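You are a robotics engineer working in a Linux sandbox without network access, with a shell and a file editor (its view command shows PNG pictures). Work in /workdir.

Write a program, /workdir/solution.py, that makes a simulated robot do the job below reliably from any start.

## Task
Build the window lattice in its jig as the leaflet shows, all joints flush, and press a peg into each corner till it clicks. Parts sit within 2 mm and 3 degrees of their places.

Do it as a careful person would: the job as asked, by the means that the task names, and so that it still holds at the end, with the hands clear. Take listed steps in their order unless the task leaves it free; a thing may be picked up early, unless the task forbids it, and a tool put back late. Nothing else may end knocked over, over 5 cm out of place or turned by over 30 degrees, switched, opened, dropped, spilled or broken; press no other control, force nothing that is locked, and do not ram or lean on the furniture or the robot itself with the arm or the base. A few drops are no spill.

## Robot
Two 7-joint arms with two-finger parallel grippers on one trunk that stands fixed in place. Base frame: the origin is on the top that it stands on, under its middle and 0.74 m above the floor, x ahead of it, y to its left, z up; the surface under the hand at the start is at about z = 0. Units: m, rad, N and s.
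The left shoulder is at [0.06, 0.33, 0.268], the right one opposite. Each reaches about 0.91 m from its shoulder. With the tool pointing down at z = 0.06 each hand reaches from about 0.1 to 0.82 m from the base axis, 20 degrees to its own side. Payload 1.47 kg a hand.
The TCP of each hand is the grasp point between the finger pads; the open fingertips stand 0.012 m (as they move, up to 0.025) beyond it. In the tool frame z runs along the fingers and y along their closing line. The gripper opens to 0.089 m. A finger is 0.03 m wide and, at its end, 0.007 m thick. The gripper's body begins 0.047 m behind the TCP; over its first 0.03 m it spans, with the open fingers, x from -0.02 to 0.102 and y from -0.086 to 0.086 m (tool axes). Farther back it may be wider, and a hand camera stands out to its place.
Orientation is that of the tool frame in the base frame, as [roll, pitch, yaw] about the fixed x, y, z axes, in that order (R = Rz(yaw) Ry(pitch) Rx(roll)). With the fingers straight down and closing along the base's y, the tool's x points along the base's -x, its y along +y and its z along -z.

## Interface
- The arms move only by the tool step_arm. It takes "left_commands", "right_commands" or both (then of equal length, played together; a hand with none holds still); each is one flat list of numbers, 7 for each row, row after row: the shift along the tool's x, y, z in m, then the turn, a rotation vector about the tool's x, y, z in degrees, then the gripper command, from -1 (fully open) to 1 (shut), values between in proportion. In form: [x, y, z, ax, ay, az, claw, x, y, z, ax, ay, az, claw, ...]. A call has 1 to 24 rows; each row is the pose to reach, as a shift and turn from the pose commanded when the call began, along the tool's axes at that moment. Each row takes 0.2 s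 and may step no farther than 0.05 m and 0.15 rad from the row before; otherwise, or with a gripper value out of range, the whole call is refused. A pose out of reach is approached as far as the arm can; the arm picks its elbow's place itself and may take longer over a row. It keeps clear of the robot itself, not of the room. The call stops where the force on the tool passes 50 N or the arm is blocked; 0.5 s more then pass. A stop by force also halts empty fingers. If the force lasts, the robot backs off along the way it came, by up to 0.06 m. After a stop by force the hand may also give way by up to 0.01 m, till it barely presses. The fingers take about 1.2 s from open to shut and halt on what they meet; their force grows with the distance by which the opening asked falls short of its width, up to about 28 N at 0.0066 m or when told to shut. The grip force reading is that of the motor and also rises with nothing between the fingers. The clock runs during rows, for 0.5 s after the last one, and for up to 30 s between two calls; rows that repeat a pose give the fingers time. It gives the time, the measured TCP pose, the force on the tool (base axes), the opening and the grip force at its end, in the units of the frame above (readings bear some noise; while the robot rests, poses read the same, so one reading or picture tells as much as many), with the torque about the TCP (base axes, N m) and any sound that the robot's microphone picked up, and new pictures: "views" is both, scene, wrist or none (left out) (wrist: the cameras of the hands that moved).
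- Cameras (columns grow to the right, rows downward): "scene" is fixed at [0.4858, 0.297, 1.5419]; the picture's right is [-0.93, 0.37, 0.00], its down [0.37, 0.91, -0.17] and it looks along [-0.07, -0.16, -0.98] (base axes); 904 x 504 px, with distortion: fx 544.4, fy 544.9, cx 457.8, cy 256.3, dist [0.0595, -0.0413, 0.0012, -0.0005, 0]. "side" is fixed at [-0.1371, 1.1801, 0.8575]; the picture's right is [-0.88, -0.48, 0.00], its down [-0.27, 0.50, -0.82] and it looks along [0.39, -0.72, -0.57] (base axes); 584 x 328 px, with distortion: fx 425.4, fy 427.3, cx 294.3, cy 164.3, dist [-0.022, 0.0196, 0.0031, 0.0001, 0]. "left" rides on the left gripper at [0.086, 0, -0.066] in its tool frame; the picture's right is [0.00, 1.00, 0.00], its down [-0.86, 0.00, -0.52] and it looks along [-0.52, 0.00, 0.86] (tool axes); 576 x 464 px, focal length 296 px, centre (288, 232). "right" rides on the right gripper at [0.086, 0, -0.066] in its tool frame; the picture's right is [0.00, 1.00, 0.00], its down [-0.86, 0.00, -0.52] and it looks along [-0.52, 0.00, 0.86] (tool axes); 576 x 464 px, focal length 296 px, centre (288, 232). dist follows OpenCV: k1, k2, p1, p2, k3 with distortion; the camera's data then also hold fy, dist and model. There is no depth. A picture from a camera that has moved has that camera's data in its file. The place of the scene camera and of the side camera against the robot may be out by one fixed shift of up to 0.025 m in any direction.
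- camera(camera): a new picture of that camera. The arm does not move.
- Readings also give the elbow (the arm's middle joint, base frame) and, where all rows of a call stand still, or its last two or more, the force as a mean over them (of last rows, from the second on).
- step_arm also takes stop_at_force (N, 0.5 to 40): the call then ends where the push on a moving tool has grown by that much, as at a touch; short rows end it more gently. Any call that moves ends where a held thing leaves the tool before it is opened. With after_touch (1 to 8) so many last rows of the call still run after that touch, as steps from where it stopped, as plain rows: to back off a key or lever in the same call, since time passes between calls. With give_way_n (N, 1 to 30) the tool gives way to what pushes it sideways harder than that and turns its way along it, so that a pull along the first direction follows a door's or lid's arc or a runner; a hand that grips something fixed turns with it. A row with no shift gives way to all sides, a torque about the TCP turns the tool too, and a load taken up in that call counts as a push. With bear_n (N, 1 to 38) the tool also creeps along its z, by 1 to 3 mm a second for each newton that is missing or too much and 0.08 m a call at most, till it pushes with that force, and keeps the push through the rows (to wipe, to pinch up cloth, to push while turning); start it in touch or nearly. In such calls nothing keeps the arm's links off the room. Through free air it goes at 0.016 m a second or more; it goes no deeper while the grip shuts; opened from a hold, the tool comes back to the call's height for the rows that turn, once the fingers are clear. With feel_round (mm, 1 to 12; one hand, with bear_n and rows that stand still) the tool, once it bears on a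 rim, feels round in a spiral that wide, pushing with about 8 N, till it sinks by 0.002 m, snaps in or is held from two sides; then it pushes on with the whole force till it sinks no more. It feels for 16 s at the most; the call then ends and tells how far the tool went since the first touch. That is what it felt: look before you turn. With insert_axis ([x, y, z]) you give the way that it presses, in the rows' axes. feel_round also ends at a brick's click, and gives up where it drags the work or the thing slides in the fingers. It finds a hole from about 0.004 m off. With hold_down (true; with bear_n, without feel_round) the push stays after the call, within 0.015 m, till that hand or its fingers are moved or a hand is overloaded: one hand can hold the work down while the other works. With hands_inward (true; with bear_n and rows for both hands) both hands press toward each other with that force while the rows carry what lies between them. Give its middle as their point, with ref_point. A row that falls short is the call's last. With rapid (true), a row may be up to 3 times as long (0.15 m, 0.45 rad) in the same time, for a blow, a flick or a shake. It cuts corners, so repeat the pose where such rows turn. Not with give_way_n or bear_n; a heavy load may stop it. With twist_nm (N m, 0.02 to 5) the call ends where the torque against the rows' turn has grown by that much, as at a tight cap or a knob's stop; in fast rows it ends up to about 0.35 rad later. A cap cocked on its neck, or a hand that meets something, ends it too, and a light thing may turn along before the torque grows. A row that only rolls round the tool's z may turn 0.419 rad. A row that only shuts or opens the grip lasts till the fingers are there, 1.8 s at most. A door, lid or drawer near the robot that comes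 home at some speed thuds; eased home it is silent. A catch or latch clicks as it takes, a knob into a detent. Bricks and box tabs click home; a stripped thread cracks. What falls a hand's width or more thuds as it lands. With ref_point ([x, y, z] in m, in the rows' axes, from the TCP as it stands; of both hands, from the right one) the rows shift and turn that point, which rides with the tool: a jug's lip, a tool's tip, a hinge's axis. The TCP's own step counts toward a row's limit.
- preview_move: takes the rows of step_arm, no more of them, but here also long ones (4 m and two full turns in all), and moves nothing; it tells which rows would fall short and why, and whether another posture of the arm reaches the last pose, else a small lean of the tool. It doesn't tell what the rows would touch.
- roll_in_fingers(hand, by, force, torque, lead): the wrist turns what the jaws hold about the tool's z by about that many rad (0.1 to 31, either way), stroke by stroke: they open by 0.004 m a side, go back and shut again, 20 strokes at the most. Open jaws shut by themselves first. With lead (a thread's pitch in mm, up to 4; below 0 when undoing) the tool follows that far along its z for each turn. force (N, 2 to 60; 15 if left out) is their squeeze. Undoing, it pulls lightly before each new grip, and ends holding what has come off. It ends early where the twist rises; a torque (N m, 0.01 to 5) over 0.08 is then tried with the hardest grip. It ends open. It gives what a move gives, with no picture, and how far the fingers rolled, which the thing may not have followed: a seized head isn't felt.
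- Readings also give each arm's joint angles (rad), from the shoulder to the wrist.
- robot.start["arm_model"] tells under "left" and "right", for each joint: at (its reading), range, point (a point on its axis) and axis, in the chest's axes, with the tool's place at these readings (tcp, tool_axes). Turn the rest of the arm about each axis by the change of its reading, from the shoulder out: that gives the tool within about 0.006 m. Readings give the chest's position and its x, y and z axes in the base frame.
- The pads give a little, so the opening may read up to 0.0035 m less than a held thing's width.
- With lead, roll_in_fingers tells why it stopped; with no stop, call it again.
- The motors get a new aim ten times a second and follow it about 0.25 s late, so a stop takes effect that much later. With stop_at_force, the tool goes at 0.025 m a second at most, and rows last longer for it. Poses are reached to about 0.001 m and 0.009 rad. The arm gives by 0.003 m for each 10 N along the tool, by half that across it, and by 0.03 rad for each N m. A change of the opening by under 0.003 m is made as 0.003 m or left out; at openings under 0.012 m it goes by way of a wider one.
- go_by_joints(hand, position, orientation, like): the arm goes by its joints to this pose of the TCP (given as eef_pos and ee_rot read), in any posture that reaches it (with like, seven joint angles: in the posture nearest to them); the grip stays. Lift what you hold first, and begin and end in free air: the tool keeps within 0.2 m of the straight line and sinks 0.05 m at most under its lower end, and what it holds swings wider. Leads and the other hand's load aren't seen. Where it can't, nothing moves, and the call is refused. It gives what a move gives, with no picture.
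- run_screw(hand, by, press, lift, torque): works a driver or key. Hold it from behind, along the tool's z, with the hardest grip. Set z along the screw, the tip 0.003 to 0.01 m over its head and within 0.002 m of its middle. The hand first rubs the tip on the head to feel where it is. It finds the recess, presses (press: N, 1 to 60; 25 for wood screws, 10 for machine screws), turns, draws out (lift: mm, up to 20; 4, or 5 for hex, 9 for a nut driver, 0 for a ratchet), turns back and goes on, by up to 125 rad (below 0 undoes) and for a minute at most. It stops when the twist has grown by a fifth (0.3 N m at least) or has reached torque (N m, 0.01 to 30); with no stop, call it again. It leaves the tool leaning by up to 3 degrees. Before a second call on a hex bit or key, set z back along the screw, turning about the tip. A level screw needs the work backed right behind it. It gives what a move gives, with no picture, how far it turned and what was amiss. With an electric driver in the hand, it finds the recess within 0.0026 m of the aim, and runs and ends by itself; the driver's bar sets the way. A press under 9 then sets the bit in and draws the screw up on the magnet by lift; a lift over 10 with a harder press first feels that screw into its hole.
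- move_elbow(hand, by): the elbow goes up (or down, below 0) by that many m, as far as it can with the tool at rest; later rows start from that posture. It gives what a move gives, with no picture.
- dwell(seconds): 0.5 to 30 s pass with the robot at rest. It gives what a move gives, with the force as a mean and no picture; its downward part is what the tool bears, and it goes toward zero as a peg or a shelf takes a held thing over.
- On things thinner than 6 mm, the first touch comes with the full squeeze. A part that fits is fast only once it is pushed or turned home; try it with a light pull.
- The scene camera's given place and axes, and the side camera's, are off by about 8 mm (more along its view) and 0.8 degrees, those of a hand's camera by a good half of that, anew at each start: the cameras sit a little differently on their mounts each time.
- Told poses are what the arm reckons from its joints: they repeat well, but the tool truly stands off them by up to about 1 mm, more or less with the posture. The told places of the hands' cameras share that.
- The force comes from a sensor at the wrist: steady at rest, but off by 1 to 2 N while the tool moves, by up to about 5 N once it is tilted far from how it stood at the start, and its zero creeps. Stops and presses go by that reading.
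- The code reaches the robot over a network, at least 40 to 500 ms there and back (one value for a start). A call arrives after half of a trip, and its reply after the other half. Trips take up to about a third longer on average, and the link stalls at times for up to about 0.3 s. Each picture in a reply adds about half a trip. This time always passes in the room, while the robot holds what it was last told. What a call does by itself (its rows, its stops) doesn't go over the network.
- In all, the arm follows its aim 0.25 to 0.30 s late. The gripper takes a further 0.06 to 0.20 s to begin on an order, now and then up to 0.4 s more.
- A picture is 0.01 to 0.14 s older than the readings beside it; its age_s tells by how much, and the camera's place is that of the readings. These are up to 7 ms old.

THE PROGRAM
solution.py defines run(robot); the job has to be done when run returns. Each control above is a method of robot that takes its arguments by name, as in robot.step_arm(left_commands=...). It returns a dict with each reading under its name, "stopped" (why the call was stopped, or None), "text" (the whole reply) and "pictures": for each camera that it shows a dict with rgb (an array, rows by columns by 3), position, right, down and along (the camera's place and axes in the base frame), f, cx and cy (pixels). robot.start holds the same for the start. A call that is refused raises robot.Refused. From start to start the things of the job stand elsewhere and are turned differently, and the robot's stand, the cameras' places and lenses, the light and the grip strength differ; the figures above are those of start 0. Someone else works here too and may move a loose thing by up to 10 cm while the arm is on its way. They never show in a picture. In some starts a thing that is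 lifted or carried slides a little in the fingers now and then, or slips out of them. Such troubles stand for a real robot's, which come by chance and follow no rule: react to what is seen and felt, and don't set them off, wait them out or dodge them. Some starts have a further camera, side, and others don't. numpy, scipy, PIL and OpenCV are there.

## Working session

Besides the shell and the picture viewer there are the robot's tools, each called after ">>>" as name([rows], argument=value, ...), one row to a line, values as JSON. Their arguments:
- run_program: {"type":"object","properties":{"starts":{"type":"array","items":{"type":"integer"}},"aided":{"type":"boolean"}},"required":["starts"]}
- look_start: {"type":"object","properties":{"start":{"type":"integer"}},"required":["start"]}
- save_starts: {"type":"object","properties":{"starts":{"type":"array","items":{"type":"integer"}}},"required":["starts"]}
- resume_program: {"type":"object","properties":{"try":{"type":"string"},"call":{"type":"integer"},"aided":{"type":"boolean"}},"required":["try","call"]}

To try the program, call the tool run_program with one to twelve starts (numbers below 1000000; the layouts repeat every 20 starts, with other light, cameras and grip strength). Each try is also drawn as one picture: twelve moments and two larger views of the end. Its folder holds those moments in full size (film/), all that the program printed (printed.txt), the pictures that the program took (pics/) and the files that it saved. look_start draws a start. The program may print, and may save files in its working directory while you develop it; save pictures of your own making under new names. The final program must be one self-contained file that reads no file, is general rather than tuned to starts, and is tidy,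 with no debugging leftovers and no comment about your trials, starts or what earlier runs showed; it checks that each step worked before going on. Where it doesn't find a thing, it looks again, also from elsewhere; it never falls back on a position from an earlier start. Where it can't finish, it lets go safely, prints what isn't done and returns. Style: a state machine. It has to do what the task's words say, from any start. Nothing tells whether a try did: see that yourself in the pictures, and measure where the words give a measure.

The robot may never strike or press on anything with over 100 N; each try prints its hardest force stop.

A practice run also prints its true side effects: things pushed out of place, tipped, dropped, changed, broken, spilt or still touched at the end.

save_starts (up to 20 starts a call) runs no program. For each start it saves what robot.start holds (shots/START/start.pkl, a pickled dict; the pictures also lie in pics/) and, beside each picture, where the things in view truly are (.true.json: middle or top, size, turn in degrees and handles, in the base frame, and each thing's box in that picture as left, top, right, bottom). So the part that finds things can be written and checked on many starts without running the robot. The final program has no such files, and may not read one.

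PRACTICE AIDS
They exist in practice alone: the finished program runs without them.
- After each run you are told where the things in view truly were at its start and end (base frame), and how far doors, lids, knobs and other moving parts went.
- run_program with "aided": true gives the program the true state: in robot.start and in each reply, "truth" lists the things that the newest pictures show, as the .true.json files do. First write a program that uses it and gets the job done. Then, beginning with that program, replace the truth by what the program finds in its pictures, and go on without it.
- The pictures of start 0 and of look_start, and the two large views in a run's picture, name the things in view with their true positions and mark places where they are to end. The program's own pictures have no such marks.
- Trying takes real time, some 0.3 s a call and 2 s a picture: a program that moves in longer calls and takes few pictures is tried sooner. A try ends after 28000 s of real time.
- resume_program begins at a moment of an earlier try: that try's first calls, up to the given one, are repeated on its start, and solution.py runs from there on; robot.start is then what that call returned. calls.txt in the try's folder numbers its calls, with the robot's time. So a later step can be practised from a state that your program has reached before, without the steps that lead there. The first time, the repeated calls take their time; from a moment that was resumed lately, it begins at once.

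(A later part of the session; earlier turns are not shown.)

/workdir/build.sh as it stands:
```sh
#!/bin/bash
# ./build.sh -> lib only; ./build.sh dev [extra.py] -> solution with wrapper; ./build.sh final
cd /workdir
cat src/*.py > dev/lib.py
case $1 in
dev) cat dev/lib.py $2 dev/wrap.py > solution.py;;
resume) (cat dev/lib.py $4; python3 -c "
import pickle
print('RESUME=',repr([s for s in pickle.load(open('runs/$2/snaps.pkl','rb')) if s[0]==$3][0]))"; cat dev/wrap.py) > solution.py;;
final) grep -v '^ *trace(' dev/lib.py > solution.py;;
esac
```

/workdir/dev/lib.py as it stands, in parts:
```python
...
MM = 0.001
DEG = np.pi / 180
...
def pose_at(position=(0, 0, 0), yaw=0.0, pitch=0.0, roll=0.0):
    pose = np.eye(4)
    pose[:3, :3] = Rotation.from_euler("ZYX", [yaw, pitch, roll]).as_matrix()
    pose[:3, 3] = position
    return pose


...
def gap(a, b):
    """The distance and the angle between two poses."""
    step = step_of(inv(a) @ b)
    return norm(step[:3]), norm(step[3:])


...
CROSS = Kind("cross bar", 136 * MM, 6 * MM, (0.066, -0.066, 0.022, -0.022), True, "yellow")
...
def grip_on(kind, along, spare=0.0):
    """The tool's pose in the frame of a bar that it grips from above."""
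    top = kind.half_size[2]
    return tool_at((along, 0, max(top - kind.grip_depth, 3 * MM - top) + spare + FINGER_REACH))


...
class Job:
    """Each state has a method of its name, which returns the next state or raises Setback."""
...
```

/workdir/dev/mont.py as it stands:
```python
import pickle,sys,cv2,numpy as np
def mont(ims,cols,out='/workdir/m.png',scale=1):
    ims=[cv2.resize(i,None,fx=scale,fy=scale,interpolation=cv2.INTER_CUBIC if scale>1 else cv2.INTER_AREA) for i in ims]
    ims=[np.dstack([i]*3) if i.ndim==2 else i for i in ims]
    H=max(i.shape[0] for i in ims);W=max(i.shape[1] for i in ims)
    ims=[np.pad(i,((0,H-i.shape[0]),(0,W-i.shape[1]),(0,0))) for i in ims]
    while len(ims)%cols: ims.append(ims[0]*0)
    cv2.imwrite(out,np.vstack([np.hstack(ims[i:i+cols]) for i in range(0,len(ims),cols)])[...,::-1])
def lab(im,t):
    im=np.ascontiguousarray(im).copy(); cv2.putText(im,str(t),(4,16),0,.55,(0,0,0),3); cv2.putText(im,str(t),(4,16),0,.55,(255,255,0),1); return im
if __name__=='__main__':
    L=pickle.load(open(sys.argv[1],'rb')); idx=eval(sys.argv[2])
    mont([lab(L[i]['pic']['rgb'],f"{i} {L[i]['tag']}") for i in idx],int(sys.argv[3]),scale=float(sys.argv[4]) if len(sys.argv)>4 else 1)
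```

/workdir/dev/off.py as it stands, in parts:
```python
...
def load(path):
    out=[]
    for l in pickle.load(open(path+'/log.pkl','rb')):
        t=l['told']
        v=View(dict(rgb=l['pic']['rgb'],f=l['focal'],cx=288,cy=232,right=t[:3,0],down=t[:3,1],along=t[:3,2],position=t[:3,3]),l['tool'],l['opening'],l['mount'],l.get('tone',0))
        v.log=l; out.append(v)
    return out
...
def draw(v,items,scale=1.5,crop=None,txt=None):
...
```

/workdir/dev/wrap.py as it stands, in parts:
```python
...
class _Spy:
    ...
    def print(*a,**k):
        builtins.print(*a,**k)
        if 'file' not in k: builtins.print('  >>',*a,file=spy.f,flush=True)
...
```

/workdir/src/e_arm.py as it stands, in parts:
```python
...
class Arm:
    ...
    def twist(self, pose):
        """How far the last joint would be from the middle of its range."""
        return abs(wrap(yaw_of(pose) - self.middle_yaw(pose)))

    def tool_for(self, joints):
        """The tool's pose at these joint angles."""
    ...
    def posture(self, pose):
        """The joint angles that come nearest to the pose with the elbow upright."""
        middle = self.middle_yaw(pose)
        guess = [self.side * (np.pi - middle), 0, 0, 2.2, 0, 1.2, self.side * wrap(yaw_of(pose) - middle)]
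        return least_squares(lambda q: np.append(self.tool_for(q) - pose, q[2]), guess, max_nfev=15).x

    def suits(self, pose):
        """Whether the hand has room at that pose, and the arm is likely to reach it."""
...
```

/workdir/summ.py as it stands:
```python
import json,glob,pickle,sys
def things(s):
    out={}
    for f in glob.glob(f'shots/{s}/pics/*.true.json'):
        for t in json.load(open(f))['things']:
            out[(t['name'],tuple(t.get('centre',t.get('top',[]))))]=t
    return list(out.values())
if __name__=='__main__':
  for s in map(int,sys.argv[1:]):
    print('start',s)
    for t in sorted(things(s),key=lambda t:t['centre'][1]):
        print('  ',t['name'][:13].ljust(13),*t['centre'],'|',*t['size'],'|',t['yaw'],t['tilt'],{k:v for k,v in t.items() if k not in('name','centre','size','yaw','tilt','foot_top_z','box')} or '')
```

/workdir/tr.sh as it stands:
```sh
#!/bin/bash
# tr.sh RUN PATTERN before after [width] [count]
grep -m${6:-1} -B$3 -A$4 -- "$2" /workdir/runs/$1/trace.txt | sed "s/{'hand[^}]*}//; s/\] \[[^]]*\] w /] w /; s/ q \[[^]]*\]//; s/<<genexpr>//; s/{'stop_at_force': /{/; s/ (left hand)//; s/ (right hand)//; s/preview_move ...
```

```bash
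cd /workdir && ./tr.sh 018_start72 ">> CARRY_BAR" 12 135 175 | grep -v "settle<\|swing<\|can_reach"
```

```text
307 grip<approach<pick_bar r 502.2 [421.9, -174.8, 179.2] [-177.8, 0.1, 0.2] F [0.5, -0.1, -0.1] w 0.0308 0.0  
309 move<approach<pick_bar r 503.8 [421.1, -174.9, 124.7] [-177.8, -0.0, 0.2] F [0.3, -0.1, 0.1] w 0.0308 0.0  
310 feel<pick_bar r 507.9 [421.2, -175.2, 59.2] [-177.8, -0.0, 0.2] F [0.3, 0.0, 0.0] w 0.0308 0.1 {4} 
311 look<pick_bar camera right view 54
  .. check [ 1.23  0.11 -0.1  -0.   -0.29  0.75] 1.0
313 feel<pick_bar r 512.1 [421.4, -175.0, 34.5] [-177.8, -0.1, 0.4] F [0.2, 0.1, 0.1] w 0.0308 0.2 {4} 
314 grip<pick_bar r 513.5 [421.4, -175.0, 34.7] [-177.8, -0.1, 0.4] F [0.4, 0.0, 0.0] w 0.022 27.9  
  .. STATE CARRY_BAR @314
315 move<carry_bar r 515.1 [402.6, -175.2, 85.0] [-177.8, -0.0, 0.4] F [0.1, -0.2, -0.1] w 0.0 22.6  stopped in row 5: the held thing left the tool
  >> CARRY_BAR: the right hand didn't get there (stopped in row 5: the held thing left the tool; the commanded pose is now the measured one)
  .. STATE RECOVER @315
316 look<recover camera right view 55
  .. look 0.0
317 grip<let_go<recover r 516.8 [402.8, -175.2, 84.8] [-177.8, -0.1, 0.4] F [0.2, -0.2, 0.2] w 0.008 0.0  
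318 move<rise<recover r 518.5 [401.9, -175.4, 179.3] [-177.8, -0.1, 0.3] F [0.1, 0.1, 0.0] w 0.008 0.1  
319 look<recover camera right view 56
  .. look 0.01
  .. STATE CHOOSE @319
  .. STATE FIND_BAR @319
321 grip<approach<travel<survey r 523.7 [409.7, -65.0, 356.1] [-89.8, 22.1, 0.2] F [0.3, -0.4, 0.1] w 0.0884 0.1  
323 move<approach<travel<survey r 525.1 [409.7, -65.0, 356.1] [-89.8, 22.1, 0.2] F [0.5, -0.2, 0.2] w 0.0884 0.2  
324 look<survey<find_bar camera right view 57
  .. survey [381.27 -41.57   2.35] 0.71/0 [486.83  69.19  22.4 ] 0.93/0 [ 447.4  -170.07   13.21] 0.99/3 [375.65 176.95  29.44] 0.56/0 [482.61 -41.26  17.94] 0.65/0 [ 748.94 -
327 move<approach<look_closely<find_bar r 533.2 [498.5, -122.9, 172.1] [-88.8, 32.9, -0.3] F [0.3, -0.4, 0.6] w 0.0884 0.0  
328 look<look_closely<find_bar camera right view 58
329 move<look_closely<find_bar r 534.9 [496.5, -43.4, 188.7] [-88.5, 15.0, 0.3] F [0.4, -0.3, 0.5] w 0.0884 0.0  
330 look<look_closely<find_bar camera right view 59
  .. fine [451.19 -40.39  24.63] [-0.19 -0.46 -0.58] 0.63 3
333 move<approach<look_closely<find_bar r 539.9 [451.3, -255.8, 172.2] [-87.6, 33.0, 0.0] F [0.5, -0.3, 0.5] w 0.0884 0.0  
334 look<look_closely<find_bar camera right view 60
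335 move<look_closely<find_bar r 542.3 [447.3, -176.7, 187.4] [-87.6, 15.0, -0.1] F [0.4, 0.0, 0.1] w 0.0884 0.1  
336 look<look_closely<find_bar camera right view 61
  .. fine [ 447.5  -170.26   11.42] [ 2.52  0.18 -0.06] 0.73 0
  .. STATE PICK_BAR @336
338 grip<approach<pick_bar r 548.7 [421.4, -171.1, 179.4] [-177.6, -0.2, -0.1] F [0.4, 0.1, -0.1] w 0.0312 0.0  
340 move<approach<pick_bar r 550.3 [420.6, -171.2, 124.3] [-177.6, -0.2, -0.1] F [0.2, 0.1, -0.2] w 0.0312 0.0  
341 feel<pick_bar r 554.5 [421.0, -171.6, 59.8] [-177.6, -0.2, -0.1] F [0.7, 0.1, -0.1] w 0.0312 0.0 {4} 
342 look<pick_bar camera right view 62
  .. check [ 0.72 -0.4  -0.05  0.01 -0.13  0.79] 0.78
343 feel<pick_bar r 557.0 [420.9, -171.8, 34.7] [-177.6, -0.2, -0.1] F [0.3, 0.1, -0.3] w 0.0312 0.0 {4} 
344 grip<pick_bar r 558.5 [420.5, -171.9, 34.3] [-177.6, -0.2, -0.1] F [0.1, 0.0, 0.1] w 0.022 27.8  
  .. STATE CARRY_BAR @344
345 move<carry_bar r 560.9 [345.9, -171.7, 84.5] [-177.6, -0.2, -0.1] F [0.4, 0.0, -0.7] w 0.022 27.3  
346 move<carry_bar r 565.8 [262.1, -176.8, 84.8] [-90.2, -0.0, -0.1] F [0.5, -0.2, -0.5] w 0.022 28.1  
347 move<carry_bar r 568.7 [261.3, 42.7, 84.3] [-90.2, -0.1, -0.1] F [0.4, 0.1, -0.5] w 0.022 27.9  
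  .. STATE SEAT_BAR @347
348 look<seat_bar camera right view 63
  .. held [ 1.6  -0.58 -5.33 -0.03 30.04 -5.16] 0.71 jig [ 0.75 -0.22  0.07 -0.27  0.58 -0.84] 0.97
349 move<seat_bar r 570.5 [261.6, 40.4, 77.6] [-90.0, 1.7, -0.2] F [0.6, 0.1, -0.5] w 0.022 28.5  
351 feel<seat_bar r 574.4 [261.8, 41.7, 59.4] [-90.0, 2.1, -0.1] F [0.6, 0.0, -0.1] w 0.022 27.6 {8} stopped in row 8: force
  .. proud [ 1.03 -0.03 -9.04 -0.78  7.57 -0.56]
352 seat_bar r 591.8 [267.0, 41.6, 56.7] [-92.0, 3.1, -0.6] F [2.1, 4.3, 4.9] w 0.022 27.5 {'bear_n': 8, 'feel_round': 6} the right tool went since the first touch: [0.0046, 0
  .. felt [ 0.85  5.18 -6.35  6.76 24.79 34.27]
353 grip<let_go<seat_bar r 593.5 [266.9, 41.5, 56.6] [-92.1, 3.1, -0.6] F [0.2, 0.2, -0.1] w 0.0292 0.0  
  .. STATE PRESS_BAR @353
354 move<rise<press_bar r 594.9 [265.0, 36.7, 82.7] [-92.1, 2.8, -0.9] F [0.4, -0.1, 0.0] w 0.0292 0.2  
355 move<press_bar r 596.5 [260.3, 149.2, 80.4] [-90.2, -0.2, -0.5] F [0.3, 0.2, -0.2] w 0.0 21.0  
356 feel<press_bar r 598.5 [260.7, 149.8, 68.9] [-90.2, -0.1, -0.5] F [0.5, 0.5, 0.7] w 0.0 21.6 {15} stopped in row 6: force
  .. pressed 10.8
  >> PRESS_BAR: the rail isn't flush
  .. STATE RECOVER @356
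357 look<recover camera right view 64
  .. look 0.0
358 move<rise<recover r 600.7 [260.7, 149.2, 179.1] [-90.1, -0.1, -0.5] F [0.4, 0.1, -0.3] w 0.0 21.5  
359 look<recover camera right view 65
  .. look 0.0
  .. STATE CHOOSE @359
  .. STATE FIND_BAR @359
361 grip<approach<travel<survey r 605.0 [350.0, -65.4, 355.4] [-89.8, 22.0, 0.0] F [0.5, -0.2, 0.2] w 0.0888 0.1  
363 move<approach<travel<survey r 606.4 [350.0, -65.5, 355.4] [-89.8, 22.0, 0.0] F [0.6, -0.1, 0.2] w 0.0888 0.2  
364 look<survey<find_bar camera right view 66
  .. survey [486.36  68.55  22.45] 0.97/0 [373.81 -40.09  29.38] 0.75/0 [268.77  70.1   37.4 ] 0.85/3 [367.81 187.3    6.28] 0.60/0 [495.27 -41.08  29.27] 0.63/0 [449.69 -41.2
367 move<approach<look_closely<find_bar r 617.0 [183.2, 72.5, 172.3] [178.7, 32.9, 0.1] F [0.2, 0.0, 0.4] w 0.0888 0.1  
368 look<look_closely<find_bar camera right view 67
369 move<look_closely<find_bar r 618.8 [262.7, 70.1, 188.2] [178.5, 14.9, 0.0] F [0.4, 0.0, 0.2] w 0.0888 0.0  
370 look<look_closely<find_bar camera right view 68
  .. fine [267.96  69.97  34.35] [87.89 -0.01  0.25] 0.99 3
  .. STATE PICK_BAR @370
372 grip<approach<pick_bar r 625.1 [271.6, 145.2, 179.1] [-92.0, 0.1, -0.2] F [0.4, 0.0, 0.0] w 0.0312 0.1  
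374 move<approach<pick_bar r 626.5 [271.4, 144.7, 147.1] [-92.0, -0.0, -0.3] F [0.4, 0.2, 0.0] w 0.0312 0.1  
375 feel<pick_bar r 630.6 [270.8, 145.0, 82.3] [-92.0, -0.0, -0.2] F [0.3, -0.1, 0.2] w 0.0312 0.1 {4} 
376 look<pick_bar camera right view 69
  .. check [ 0.81  0.06 -0.06  0.02  0.06  0.3 ] 0.97
377 feel<pick_bar r 633.1 [271.0, 145.0, 58.5] [-92.0, 0.1, -0.2] F [-0.2, -0.1, 2.5] w 0.0312 0.0 {4} 
378 grip<pick_bar r 634.7 [271.6, 145.1, 59.0] [-92.0, -0.0, 0.0] F [1.7, 0.2, 3.3] w 0.022 27.7  
  .. STATE TURN_BAR @378
379 move<turn_bar r 638.8 [462.7, -1.3, 134.5] [-179.8, 0.1, -0.0] F [0.5, 0.1, -0.4] w 0.022 27.5  
380 move<turn_bar r 641.0 [463.1, -18.8, 127.2] [-179.9, -0.0, -45.1] F [0.3, -0.7, -0.1] w 0.022 27.5  
383 move<approach<travel<park l 643.3 [180.4, 620.4, 347.4] [-160.2, 0.2, 0.1] F [0.0, 0.3, -0.1] w 0.0888 0.2  
  >> TURN_BAR: the other hand can't take the rail
  .. STATE RECOVER @383
384 look<recover camera right view 70
  .. look 0.02
385 feel<recover r 647.9 [463.8, -18.7, 67.0] [-179.9, -0.0, -45.0] F [0.6, -0.6, 1.1] w 0.022 27.9 {3} stopped in row 17: force
386 grip<let_go<recover r 649.2 [463.5, -18.6, 66.8] [-179.9, -0.0, -45.0] F [0.7, -0.4, 0.6] w 0.0292 0.1  
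387 move<rise<recover r 651.1 [462.9, -40.3, 179.2] [180.0, -0.0, -44.9] F [0.5, 0.0, 0.4] w 0.0292 0.0  
388 look<recover camera right view 71
  .. look 0.03
  .. STATE CHOOSE @388
  .. STATE FIND_BAR @388
390 grip<approach<travel<survey r 655.2 [380.6, -65.3, 356.0] [-90.1, 22.0, -0.2] F [0.5, -0.2, 0.2] w 0.0888 0.1  
392 move<approach<travel<survey r 656.6 [380.6, -65.3, 356.0] [-90.1, 22.0, -0.2] F [0.3, -0.2, 0.2] w 0.0888 0.0  
393 look<survey<find_bar camera right view 72
  .. survey [388.26 -11.18  38.5 ] 0.97/0 [382.19 -41.92   1.77] 0.70/0 [486.24  68.65  22.35] 0.92/0 [382.6  189.21   1.07] 0.59/0 [313.63  -9.44  37.51] 0.42/0 [359.94 -28.3
396 move<approach<look_closely<find_bar r 665.6 [311.9, -95.1, 172.0] [-91.3, 33.0, -0.1] F [0.5, -0.1, 0.4] w 0.0888 0.0  
397 look<look_closely<find_bar camera right view 73
398 move<look_closely<find_bar r 667.2 [313.5, -15.0, 188.0] [-91.5, 14.7, -0.1] F [0.5, 0.3, 0.2] w 0.0888 0.0  
399 look<look_closely<find_bar camera right view 74
  .. fine [366.71 -10.29  35.16] [-1.33 -5.56 -0.08] 0.53 0
402 move<approach<look_closely<find_bar r 671.9 [386.4, -96.6, 171.4] [-91.4, 32.9, -0.1] F [0.7, 0.0, 0.2] w 0.0888 0.1  
403 look<look_closely<find_bar camera right view 75
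404 move<look_closely<find_bar r 673.7 [387.7, -16.4, 188.1] [-91.2, 14.9, 0.2] F [0.3, 0.3, 0.0] w 0.0888 0.0  
405 look<look_closely<find_bar camera right view 76
  .. fine [388.94 -10.73  36.38] [-1.32 -5.5  -0.05] 1.0 0
  .. STATE PICK_BAR @405
407 grip<approach<pick_bar r 680.2 [404.5, -10.7, 178.8] [178.7, 5.4, 0.1] F [0.4, 0.3, 0.1] w 0.0304 0.0  
409 move<approach<pick_bar r 681.6 [404.5, -10.8, 151.6] [178.7, 5.4, 0.2] F [0.3, 0.0, -0.2] w 0.0304 0.1  
410 feel<pick_bar r 685.7 [411.2, -11.0, 86.7] [178.7, 5.4, 0.1] F [0.3, -0.2, 0.0] w 0.0304 0.0 {4} 
411 look<pick_bar camera right view 77
  .. check [ 0.06 -0.45  0.13  0.01  0.02  0.51] 0.99
```

View /workdir/runs/018_start62/film.png

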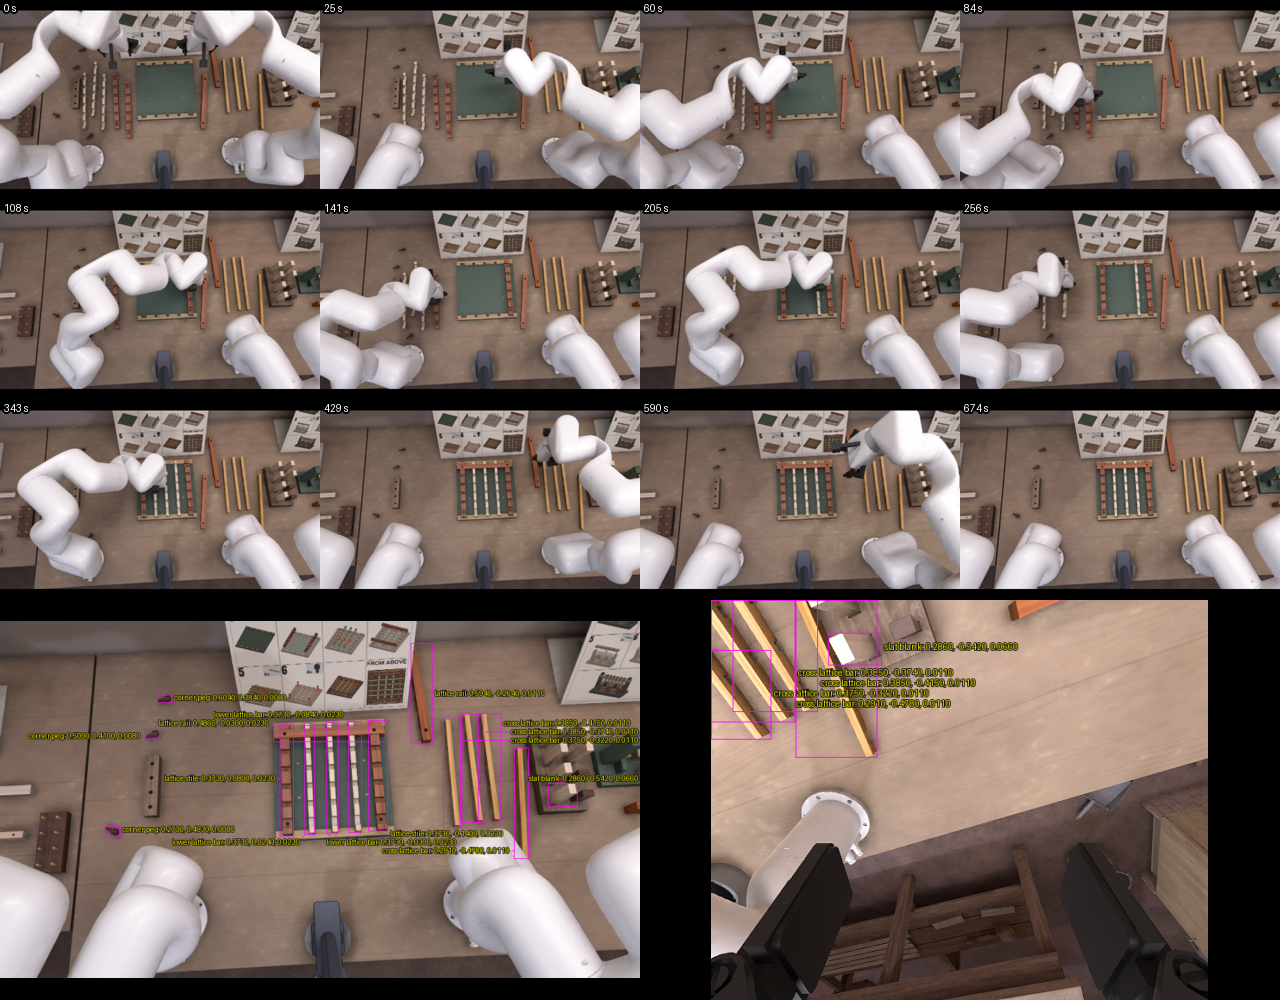

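```bash
cd /workdir && ./tr.sh 018_start74 ">> CARRY_BAR" 2 200 175 | grep -v "settle<\|swing<\|can_reach\|grip<appr\|move<appr\|move<look\|rise<\|look 0\|CHOOSE" | head -64; cd dev; cat > arms.py <<'E'
from off import *
class R:
    class Refused(Exception): pass
    def __init__(s,n=0): s.start=pickle.load(open(f'/workdir/shots/{n}/start.pkl','rb'))
def job(n=0,centre=(0.373,-0.03,0)):
    j=Job(R(n)); j.centre=np.array(centre); j.left.jig=j.right.jig=pose_at(centre); return j
E
python3 - <<'E'
from arms import *
j=job(); print(np.array(j.left.model['range']).T)
for arm in (j.left,):
  for x in (0.3,0.35,0.4,0.45):
   for y in (-0.1,0,0.1):
    for yaw in (0,180):
        t=pose_at((x,y,0.11))@pose_at(roll=-arm.side*45*DEG)@pose_at(yaw=yaw*DEG)@grip_on(CROSS,0)
        q=arm.posture(t); print(x,y,yaw,q,round(arm.twist(t)/DEG),arm.suits(t),round(gap(arm.tool_for(q),t)[0]/MM))
E
```

```text
  .. STATE CARRY_BAR @419
420 move<carry_bar r 647.6 [399.6, -211.2, 82.4] [176.6, 0.1, 0.1] F [0.3, 0.2, -0.2] w 0.0 21.0  stopped in row 11: the held thing left the tool
  >> CARRY_BAR: the right hand didn't get there (stopped in row 11: the held thing left the tool; the commanded pose is now the measured one)
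  .. STATE RECOVER @420
421 look<recover camera right view 65
422 grip<let_go<recover r 649.2 [399.6, -211.6, 82.4] [176.5, 0.1, 0.1] F [0.3, 0.1, -0.3] w 0.008 0.0  
424 look<recover camera right view 66
  .. STATE FIND_BAR @424
429 look<survey<find_bar camera right view 67
  .. survey [305.65  69.46  22.7 ] 0.96/0 [393.82  69.95  33.58] 0.96/0 [438.31  69.31  22.01] 0.98/0 [ 372.16 -200.15    7.03] 0.80/0 [304.01 168.56  14.47] 0.41/0 [394.39 -5
433 look<look_closely<find_bar camera right view 68
435 look<look_closely<find_bar camera right view 69
  .. fine [438.32  98.67  25.21] [89.92 -0.05  0.04] 0.38 0
439 look<look_closely<find_bar camera right view 70
441 look<look_closely<find_bar camera right view 71
  .. fine [ 374.14 -202.31    2.13] [-0.79  0.37  0.03] 0.72 0
  .. STATE PICK_BAR @441
446 feel<pick_bar r 684.4 [401.7, -202.8, 53.2] [179.2, -0.3, -0.1] F [0.5, -0.1, -0.6] w 0.0208 0.1 {4} 
447 look<pick_bar camera right view 72
  .. check [ 1.09  0.06 -0.05 -0.   -0.27 -2.43] 0.54
  >> PICK_BAR: the cross bar is no longer where it was
  .. STATE RECOVER @447
448 look<recover camera right view 73
450 look<recover camera right view 74
  .. STATE FIND_BAR @450
455 look<survey<find_bar camera right view 75
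  .. survey [310.38  72.08  40.23] 0.89/0 [395.11  71.84  39.13] 0.97/0 [438.38  69.74  21.69] 0.98/0 [ 373.5  -201.25    3.74] 0.80/0 [303.21 170.62  12.96] 0.42/0 [394.68 -4
459 look<look_closely<find_bar camera right view 76
461 look<look_closely<find_bar camera right view 77
  .. fine [394.85  69.91  23.63] [-89.81   0.43  -0.13] 0.97 0
465 look<look_closely<find_bar camera right view 78
467 look<look_closely<find_bar camera right view 79
  .. fine [306.86  70.04  23.81] [-90.04  -0.21  -0.23] 0.98 0
471 look<look_closely<find_bar camera right view 80
473 look<look_closely<find_bar camera right view 81
  .. fine [438.85  89.82  24.84] [89.88 -0.04  0.08] 0.4 0
477 look<look_closely<find_bar camera right view 82
479 look<look_closely<find_bar camera right view 83
  .. fine [394.98  98.48  23.98] [-89.92   0.11  -0.03] 0.38 0
483 look<look_closely<find_bar camera right view 84
485 look<look_closely<find_bar camera right view 85
  .. fine [ 461.47 -203.04    1.13] [-0.79  0.12  0.1 ] 0.2 0
489 look<look_closely<find_bar camera right view 86
491 look<look_closely<find_bar camera right view 87
  .. fine [ 373.62 -207.21    6.92] [-0.89  0.07 -0.21] 0.99 3
  .. STATE PICK_BAR @491
496 feel<pick_bar r 744.7 [448.6, -208.8, 53.0] [179.2, -0.2, 0.1] F [0.4, 0.4, -0.8] w 0.0312 0.2 {4} 
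497 look<pick_bar camera right view 88
  .. check [ 0.57  0.02  0.03  0.    0.09 -0.53] 0.99
498 feel<pick_bar r 746.8 [448.8, -208.7, 28.0] [179.2, -0.1, 0.1] F [0.8, 0.7, -0.7] w 0.0312 0.0 {4} 
499 grip<pick_bar r 748.2 [448.7, -208.7, 28.0] [179.2, -0.1, 0.1] F [0.3, 0.5, 0.2] w 0.022 27.9  
  .. STATE TURN_BAR @499
500 move<turn_bar r 752.2 [463.4, -0.2, 130.9] [179.7, -0.0, 0.2] F [0.5, 0.9, -0.6] w 0.022 28.0  
501 move<turn_bar r 754.9 [463.1, -16.1, 124.4] [-179.8, -0.0, -44.9] F [0.9, 1.8, -1.1] w 0.022 27.9  
  >> TURN_BAR: the other hand can't take the cross bar
  .. STATE RECOVER @504
505 look<recover camera right view 89
506 feel<recover r 761.0 [463.3, -15.4, 62.9] [-179.8, -0.0, -44.8] F [0.8, 1.2, 0.0] w 0.022 27.5 {3} stopped in row 18: force
507 grip<let_go<recover r 762.4 [463.4, -15.3, 63.2] [-179.8, 0.1, -44.9] F [1.0, 2.7, 0.6] w 0.0288 0.0  
509 look<recover camera right view 90
  .. STATE FIND_BAR @509
514 look<survey<find_bar camera right view 91
  .. survey [305.89  69.92  21.9 ] 0.95/0 [394.6   69.87  21.85] 0.96/0 [438.81  69.85  21.53] 0.96/0 [387.51   7.53  39.88] 0.86/3 [436.21 155.34  34.51] 0.46/0 [475.5    3.0
518 look<look_closely<find_bar camera right view 92
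[[-3.05 -2.02 -3.05 -0.05 -3.05 -1.66 -3.05]
 [ 3.05  2.06  3.05  3.16  3.05  3.11  3.05]]
0.3 -0.1 0 [ 0.99  0.03 -0.    2.48  1.73  0.4  -3.75] 131 False 0
0.3 -0.1 180 [ 0.99  0.03 -0.    2.48  1.73  0.4  -0.6 ] 49 True 0
0.3 0 0 [ 0.77 -0.21 -0.    2.74  1.57  0.53 -3.77] 144 False 0
0.3 0 180 [ 0.77 -0.21 -0.    2.74  1.57  0.53 -0.63] 36 True 0
0.3 0.1 0 [ 0.39 -0.43  0.    2.93  1.26  0.76 -3.77] 163 False 0
0.3 0.1 180 [ 0.39 -0.43 -0.    2.93  1.26  0.76 -0.63] 17 True 0
0.35 -0.1 0 [ 0.88  0.11 -0.    2.39  1.59  0.47 -3.7 ] 136 False 0
0.35 -0.1 180 [ 0.88  0.11 -0.    2.39  1.59  0.47 -0.56] 44 True 0
0.35 0 0 [ 0.65 -0.09 -0.    2.62  1.47  0.6  -3.77] 149 False 0
0.35 0 180 [ 0.65 -0.09 -0.    2.62  1.47  0.6  -0.63] 31 True 0
0.35 0.1 0 [ 0.32 -0.24  0.    2.76  1.24  0.79 -3.82] 165 False 0
0.35 0.1 180 [ 0.32 -0.24 -0.    2.76  1.24  0.79 -0.68] 15 True 0
0.4 -0.1 0 [ 0.78  0.2   0.    2.27  1.47  0.53 -3.65] 141 False 0
0.4 -0.1 180 [ 0.78  0.2  -0.    2.27  1.47  0.53 -0.51] 39 True 0
0.4 0 0 [ 0.56  0.03 -0.    2.48  1.38  0.66 -3.75] 153 False 0
0.4 0 180 [ 0.56  0.03 -0.    2.48  1.38  0.66 -0.61] 27 True 0
0.4 0.1 0 [ 0.27 -0.08 -0.    2.6   1.2   0.82 -3.83] 167 False 0
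0.4 0.1 180 [ 0.27 -0.08 -0.    2.6   1.2   0.82 -0.69] 13 True 0
0.45 -0.1 0 [ 0.69  0.3  -0.    2.14  1.36  0.59 -3.6 ] 145 False 0
0.45 -0.1 180 [ 0.69  0.3  -0.    2.14  1.36  0.59 -0.46] 35 True 0
0.45 0 0 [ 0.48  0.15 -0.    2.32  1.3   0.71 -3.72] 156 False 0
0.45 0 180 [ 0.48  0.15 -0.    2.32  1.3   0.71 -0.58] 24 True 0
0.45 0.1 0 [ 0.23  0.06 -0.    2.43  1.16  0.85 -3.81] 169 False 0
0.45 0.1 180 [ 0.23  0.06 -0.    2.43  1.16  0.85 -0.67] 11 True 0
```

```bash
cd /workdir && python3 - <<'E'
import summ,numpy as np
for s in range(40):
    ts=summ.things(s)
    st=[t for t in ts if 'stand' in t['name']]
    lf=[t for t in ts if 'leaflet' in t['name']]
    if st and lf: print(s,np.round(np.array(lf[0]['centre'])-st[0]['centre']+[0,0.432,0.011],3),lf[0]['size'],lf[0]['yaw'],lf[0]['tilt'])
E
grep -h "\.\. fine" runs/01[458]*/trace.txt | awk '{print $(NF-1)}' | sort -n | uniq -c | tr '\n' ';'; ./tr.sh 018_start77 "no longer" 3 100 175 | grep -v "settle<\|swing<\|can_reach\|grip<appr\|move<appr\|move<look\|rise<\|look 0\|CHOOSE\|look<rec\|STATE" | head -50
```

```text
      1 0.2;      1 0.22;      3 0.26;      1 0.27;      1 0.28;      1 0.29;      2 0.3;      2 0.33;      3 0.36;      5 0.37;      7 0.38;      5 0.39;      3 0.4;      3 0.41;      2 0.42;      3 0.44;      2 0.46;      1 0.47;      2 0.53;      1 0.55;      1 0.59;      1 0.62;      2 0.63;      1 0.65;      1 0.67;      1 0.68;      1 0.69;      2 0.7;      1 0.71;      4 0.72;      1 0.73;      5 0.74;      4 0.75;      5 0.76;      4 0.77;      3 0.79;     13 0.8;      6 0.81;      5 0.82;      6 0.83;      6 0.84;      8 0.85;      3 0.86;      9 0.87;     11 0.88;      8 0.89;      4 0.9;     10 0.91;      6 0.92;     13 0.93;     10 0.94;      7 0.95;     13 0.96;     12 0.97;     22 0.98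;     13 0.99;     98 1.0;73 feel<pick_bar l 98.0 [292.3, 201.4, 54.4] [-179.0, 0.1, -0.1] F [-0.1, 0.0, -0.3] w 0.0311 0.1 {4} 
74 look<pick_bar camera left view 13
  .. check [-0.98 -3.43  0.01  0.03 -0.02  5.98] 0.19
  >> PICK_BAR: the stile is no longer where it was
82 look<survey<find_bar camera left view 16
  .. survey [246.88 219.53  10.35] 0.86/0 [288.63 256.53   9.25] 0.47/0 [251.77 230.57  17.33] 0.55/2 [226.04 254.93  20.77] 0.45/2 [290.61 230.83  13.31] 0.46/0
86 look<look_closely<find_bar camera left view 17
88 look<look_closely<find_bar camera left view 18
  .. fine [247.3  219.05   9.67] [ 0.86 -0.07  0.02] 0.8 0
93 feel<pick_bar l 127.3 [247.0, 218.9, 54.9] [-179.3, -0.1, 0.0] F [-0.1, -0.5, -0.4] w 0.0307 0.1 {4} 
94 look<pick_bar camera left view 19
  .. check [ 0.25  0.44  0.17 -0.01  0.72 -0.31] 0.93
96 feel<pick_bar l 131.4 [247.6, 218.9, 39.3] [-179.3, -0.0, -0.1] F [-0.1, -0.3, -0.3] w 0.0307 0.0 {4} stopped in row 7: force
  >> PICK_BAR: the fingers met something beside the stile
104 look<survey<find_bar camera left view 22
  .. survey [247.5  219.25  10.88] 0.91/0 [288.9  256.28   9.3 ] 0.88/0 [252.7  226.68  24.29] 0.54/0 [306.35 233.28  10.54] 0.35/3
108 look<look_closely<find_bar camera left view 23
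110 look<look_closely<find_bar camera left view 24
  .. fine [247.33 219.03   9.83] [0.83 0.04 0.09] 0.82 0
115 feel<pick_bar l 157.5 [247.4, 218.9, 54.7] [0.6, 0.1, 0.2] F [0.1, 0.1, -0.2] w 0.0303 0.1 {4} 
116 look<pick_bar camera left view 25
  .. check [ 0.63  0.    0.2  -0.   -0.58  0.46] 0.81
120 feel<pick_bar l 164.9 [247.3, 218.8, 39.1] [0.9, 0.4, 0.1] F [-0.3, -0.2, 0.7] w 0.0303 0.1 {4} stopped in row 6: force
  >> PICK_BAR: the fingers met something beside the stile
128 look<survey<find_bar camera left view 28
  .. survey [247.23 219.12  11.27] 0.88/0 [288.73 256.31   9.18] 0.78/0 [251.01 229.95  17.18] 0.50/2 [204.87 254.43  24.09] 0.34/0 [250.46 223.64  25.72] 0.53/0
132 look<look_closely<find_bar camera left view 29
134 look<look_closely<find_bar camera left view 30
  .. fine [247.56 219.27   9.85] [ 0.81 -0.07  0.16] 0.83 0
139 feel<pick_bar l 192.5 [292.0, 219.3, 54.8] [-179.2, -0.1, -0.2] F [-0.3, -0.4, 0.1] w 0.0311 0.0 {4} 
140 look<pick_bar camera left view 31
  .. check [ 0.1  -0.33  0.15  0.01 -0.49  0.98] 0.93
142 feel<pick_bar l 196.6 [291.9, 219.5, 38.9] [-179.2, -0.0, -0.5] F [0.0, -0.3, 0.6] w 0.0311 0.1 {4} stopped in row 7: force
  >> PICK_BAR: the fingers met something beside the stile
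```

```bash
cd /workdir && grep -n "50 N\|passed" runs/018_start78/trace.txt | cut -c1-330; grep -B7 "met something" runs/018_start78/trace.txt | grep "feel\|check\|look" | sed "s/\] \[[^]]*\] w /] w /; s/ q \[[^]]*\]//" | cut -c1-170; grep -B4 -A3 ">> LAY_OUT" runs/018_start69/trace.txt | cut -c1-330
```

```text
835:618 feel<take_peg<lay_out_peg l 1101.6 [278.6, 137.8, 29.8] [167.1, -0.0, 0.1] F [-0.2, 0.5, 0.1] [-0.06, -0.04, -0.01] w 0.024 0.0 q [0.7, -0.1, 0.0, 2.9, 0.0, 0.4, 0.5] {'stop_at_force': 4} stopped in row 12 (left hand): the force on the tool passed its limit at 50 N (the readings are from after the stop)
449 look<take_peg<lay_out_peg camera left view 68
  .. check [-0.25  0.11 -0.27 -0.   -0.46 -6.28] 0.95 0.93
452 feel<take_peg<lay_out_peg l 829.2 [277.9, 137.3, 29.1] [167.0, -0.1, -0.1] F [0.1, 0.2, -0.7] w 0.024 0.1 {'stop_at_force': 4} stopped in row 12 (left hand): force
536 look<take_peg<lay_out_peg camera left view 83
  .. check [-0.37 -0.11 -0.33 -0.   -0.49 -3.09] 0.95 0.93
537 feel<take_peg<lay_out_peg l 968.8 [278.5, 137.0, 29.0] [167.2, 0.1, 0.1] F [-0.2, 0.7, 1.1] w 0.0237 0.0 {'stop_at_force': 4} stopped in row 12 (left hand): force
617 look<take_peg<lay_out_peg camera left view 98
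  .. check [ -0.58  -0.25  -0.09  -0.    -0.47 -10.09] 0.98 0.93
618 feel<take_peg<lay_out_peg l 1101.6 [278.6, 137.8, 29.8] [167.1, -0.0, 0.1] F [-0.2, 0.5, 0.1] w 0.024 0.0 {'stop_at_force': 4} stopped in row 12 (left hand): the forc
699 look<take_peg<lay_out_peg camera left view 113
  .. check [-0.32  0.11 -0.2  -0.   -0.41 -2.66] 0.98 0.93
701 feel<take_peg<lay_out_peg l 1229.2 [279.2, 136.2, 29.1] [167.2, -0.0, -0.1] F [0.1, 0.2, -0.5] w 0.024 0.1 {'stop_at_force': 4} stopped in row 12 (left hand): force
721 look<take_peg<lay_out_peg camera left view 119
  .. check [ 1.09 -0.25  0.1   0.    1.36 -1.83] 0.95 0.93
723 feel<take_peg<lay_out_peg l 1263.3 [278.2, 137.3, 29.1] [-13.1, 0.1, -0.2] F [-0.2, 0.6, -0.8] w 0.024 0.1 {'stop_at_force': 4} stopped in row 12 (left hand): force
577 look<take_peg<lay_out_peg camera left view 95
  .. check [ 0.56 -0.49 -0.45  0.    1.6  -3.89] 1.0 0.93
578 settle<take_peg<lay_out_peg l 853.8 [209.6, 460.9, 71.1] [-166.9, -0.1, 0.0] F [-0.1, 0.1, -0.3] [0.0, 0.0, 0.0] w 0.0241 0.0 q [-0.9, -0.8, 0.3, 3.2, 0.3, 0.8, -0.7]  
579 feel<take_peg<lay_out_peg l 854.9 [209.4, 460.6, 63.5] [-166.9, -0.1, 0.0] F [-0.2, 0.4, 0.1] [-0.05, -0.01, 0.01] w 0.0241 0.0 q [-1.0, -0.8, 0.4, 3.2, 0.4, 0.8, -0.7] {'stop_at_force': 4} left hand out of reach, approached as far as the arm can: row 3 (row 3: the arm would meet the robot's body; short by 0.004 m and 0.0 ra
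  >> LAY_OUT_PEG: the left hand fell short
  .. STATE RECOVER @579
580 look<recover camera left view 96
  .. look 0.02
```

```bash
cd /workdir && python3 - <<'E'
import summ,numpy as np,glob,pickle
for s in range(40):
    ts=summ.things(s)
    lf=[t for t in ts if 'leaflet' in t['name']]
    if lf: print(s,lf[0]['centre'],lf[0]['size'],lf[0]['yaw'],lf[0]['tilt'])
E
cd dev; python3 - <<'E'
from off import *
a=load('/workdir/runs/018_start78'); b=load('/workdir/runs/018_start77'); c=load('/workdir/runs/018_start62')
ims=[draw(a[67],[],1),draw(a[69],[],1),draw(b[18],[],1),draw(b[20],[],1),draw(c[-3],[],1),draw(c[-5],[],1)]
mont(ims,3)
E
grep -A60 "^723 " /workdir/runs/018_start78/trace.txt | grep "feel\|grip<take" | cut -c1-120
```

```text
0 [0.638, -0.037, 0.133] [0.42, 0.193, 0.265] -88.0 0
1 [0.59, -0.103, 0.133] [0.42, 0.193, 0.265] -88.0 0
3 [0.641, 0.007, 0.133] [0.42, 0.193, 0.265] -91.0 0
4 [0.589, -0.094, 0.133] [0.42, 0.193, 0.265] -92.0 0
7 [0.639, -0.03, 0.133] [0.42, 0.193, 0.265] -90.0 0
8 [0.641, 0.106, 0.133] [0.42, 0.193, 0.265] -88.0 0
10 [0.644, -0.159, 0.133] [0.42, 0.193, 0.265] -90.0 0
11 [0.598, -0.074, 0.133] [0.42, 0.193, 0.265] -89.0 0
13 [0.644, -0.023, 0.133] [0.42, 0.193, 0.265] -91.0 0
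14 [0.64, 0.053, 0.133] [0.42, 0.193, 0.265] -90.0 0
15 [0.644, -0.194, 0.133] [0.42, 0.193, 0.265] -90.0 0
16 [0.596, -0.07, 0.133] [0.42, 0.193, 0.265] -91.0 0
17 [0.592, -0.009, 0.133] [0.42, 0.193, 0.265] -90.0 0
18 [0.64, -0.008, 0.133] [0.42, 0.193, 0.265] -91.0 0
19 [0.639, -0.03, 0.133] [0.42, 0.193, 0.265] -90.0 0
21 [0.59, -0.103, 0.133] [0.42, 0.193, 0.265] -88.0 0
22 [0.647, -0.021, 0.133] [0.42, 0.193, 0.265] -89.0 0
23 [0.641, 0.007, 0.133] [0.42, 0.193, 0.265] -91.0 0
24 [0.589, -0.094, 0.133] [0.42, 0.193, 0.265] -92.0 0
25 [0.639, 0.07, 0.133] [0.42, 0.193, 0.265] -90.0 0
28 [0.641, 0.106, 0.133] [0.42, 0.193, 0.265] -88.0 0
29 [0.591, 0.002, 0.133] [0.42, 0.193, 0.265] -90.0 0
30 [0.644, -0.159, 0.133] [0.42, 0.193, 0.265] -90.0 0
31 [0.598, -0.074, 0.133] [0.42, 0.193, 0.265] -89.0 0
32 [0.642, 0.086, 0.133] [0.42, 0.193, 0.265] -88.0 0
34 [0.64, 0.053, 0.133] [0.42, 0.193, 0.265] -90.0 0
35 [0.644, -0.194, 0.133] [0.42, 0.193, 0.265] -90.0 0
36 [0.596, -0.07, 0.133] [0.42, 0.193, 0.265] -91.0 0
37 [0.592, -0.009, 0.133] [0.42, 0.193, 0.265] -90.0 0
38 [0.64, -0.008, 0.133] [0.42, 0.193, 0.265] -91.0 0
39 [0.639, -0.03, 0.133] [0.42, 0.193, 0.265] -90.0 0
723 feel<take_peg<lay_out_peg l 1263.3 [278.2, 137.3, 29.1] [-13.1, 0.1, -0.2] F [-0.2, 0.6, -0.8] [-0.07, -0.01, 0.01] 
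744 feel<take_peg<lay_out_peg l 1295.2 [271.4, 139.1, 28.1] [167.1, -0.1, -0.1] F [-0.4, 1.1, -0.5] [-0.06, -0.01, -0.01
746 grip<take_peg<lay_out_peg l 1297.6 [271.2, 139.7, 29.3] [167.1, -0.0, -0.1] F [-0.1, 0.3, -1.1] [-0.03, -0.01, 0.0] 
749 feel<lay_out_peg l 1305.2 [432.7, 208.6, 28.9] [90.1, -0.0, -0.0] F [-0.5, 0.6, -0.2] [-0.04, -0.03, -0.01] w 0.016 
766 feel<take_peg<pick_peg l 1330.5 [431.2, 215.7, 26.8] [90.0, 57.1, -0.3] F [-0.3, 0.5, -0.2] [-0.06, -0.04, 0.01] w 0
767 grip<take_peg<pick_peg l 1332.1 [431.4, 215.8, 26.8] [90.1, 57.1, -0.3] F [0.0, 0.5, -0.3] [-0.09, -0.02, -0.02] w 0
```

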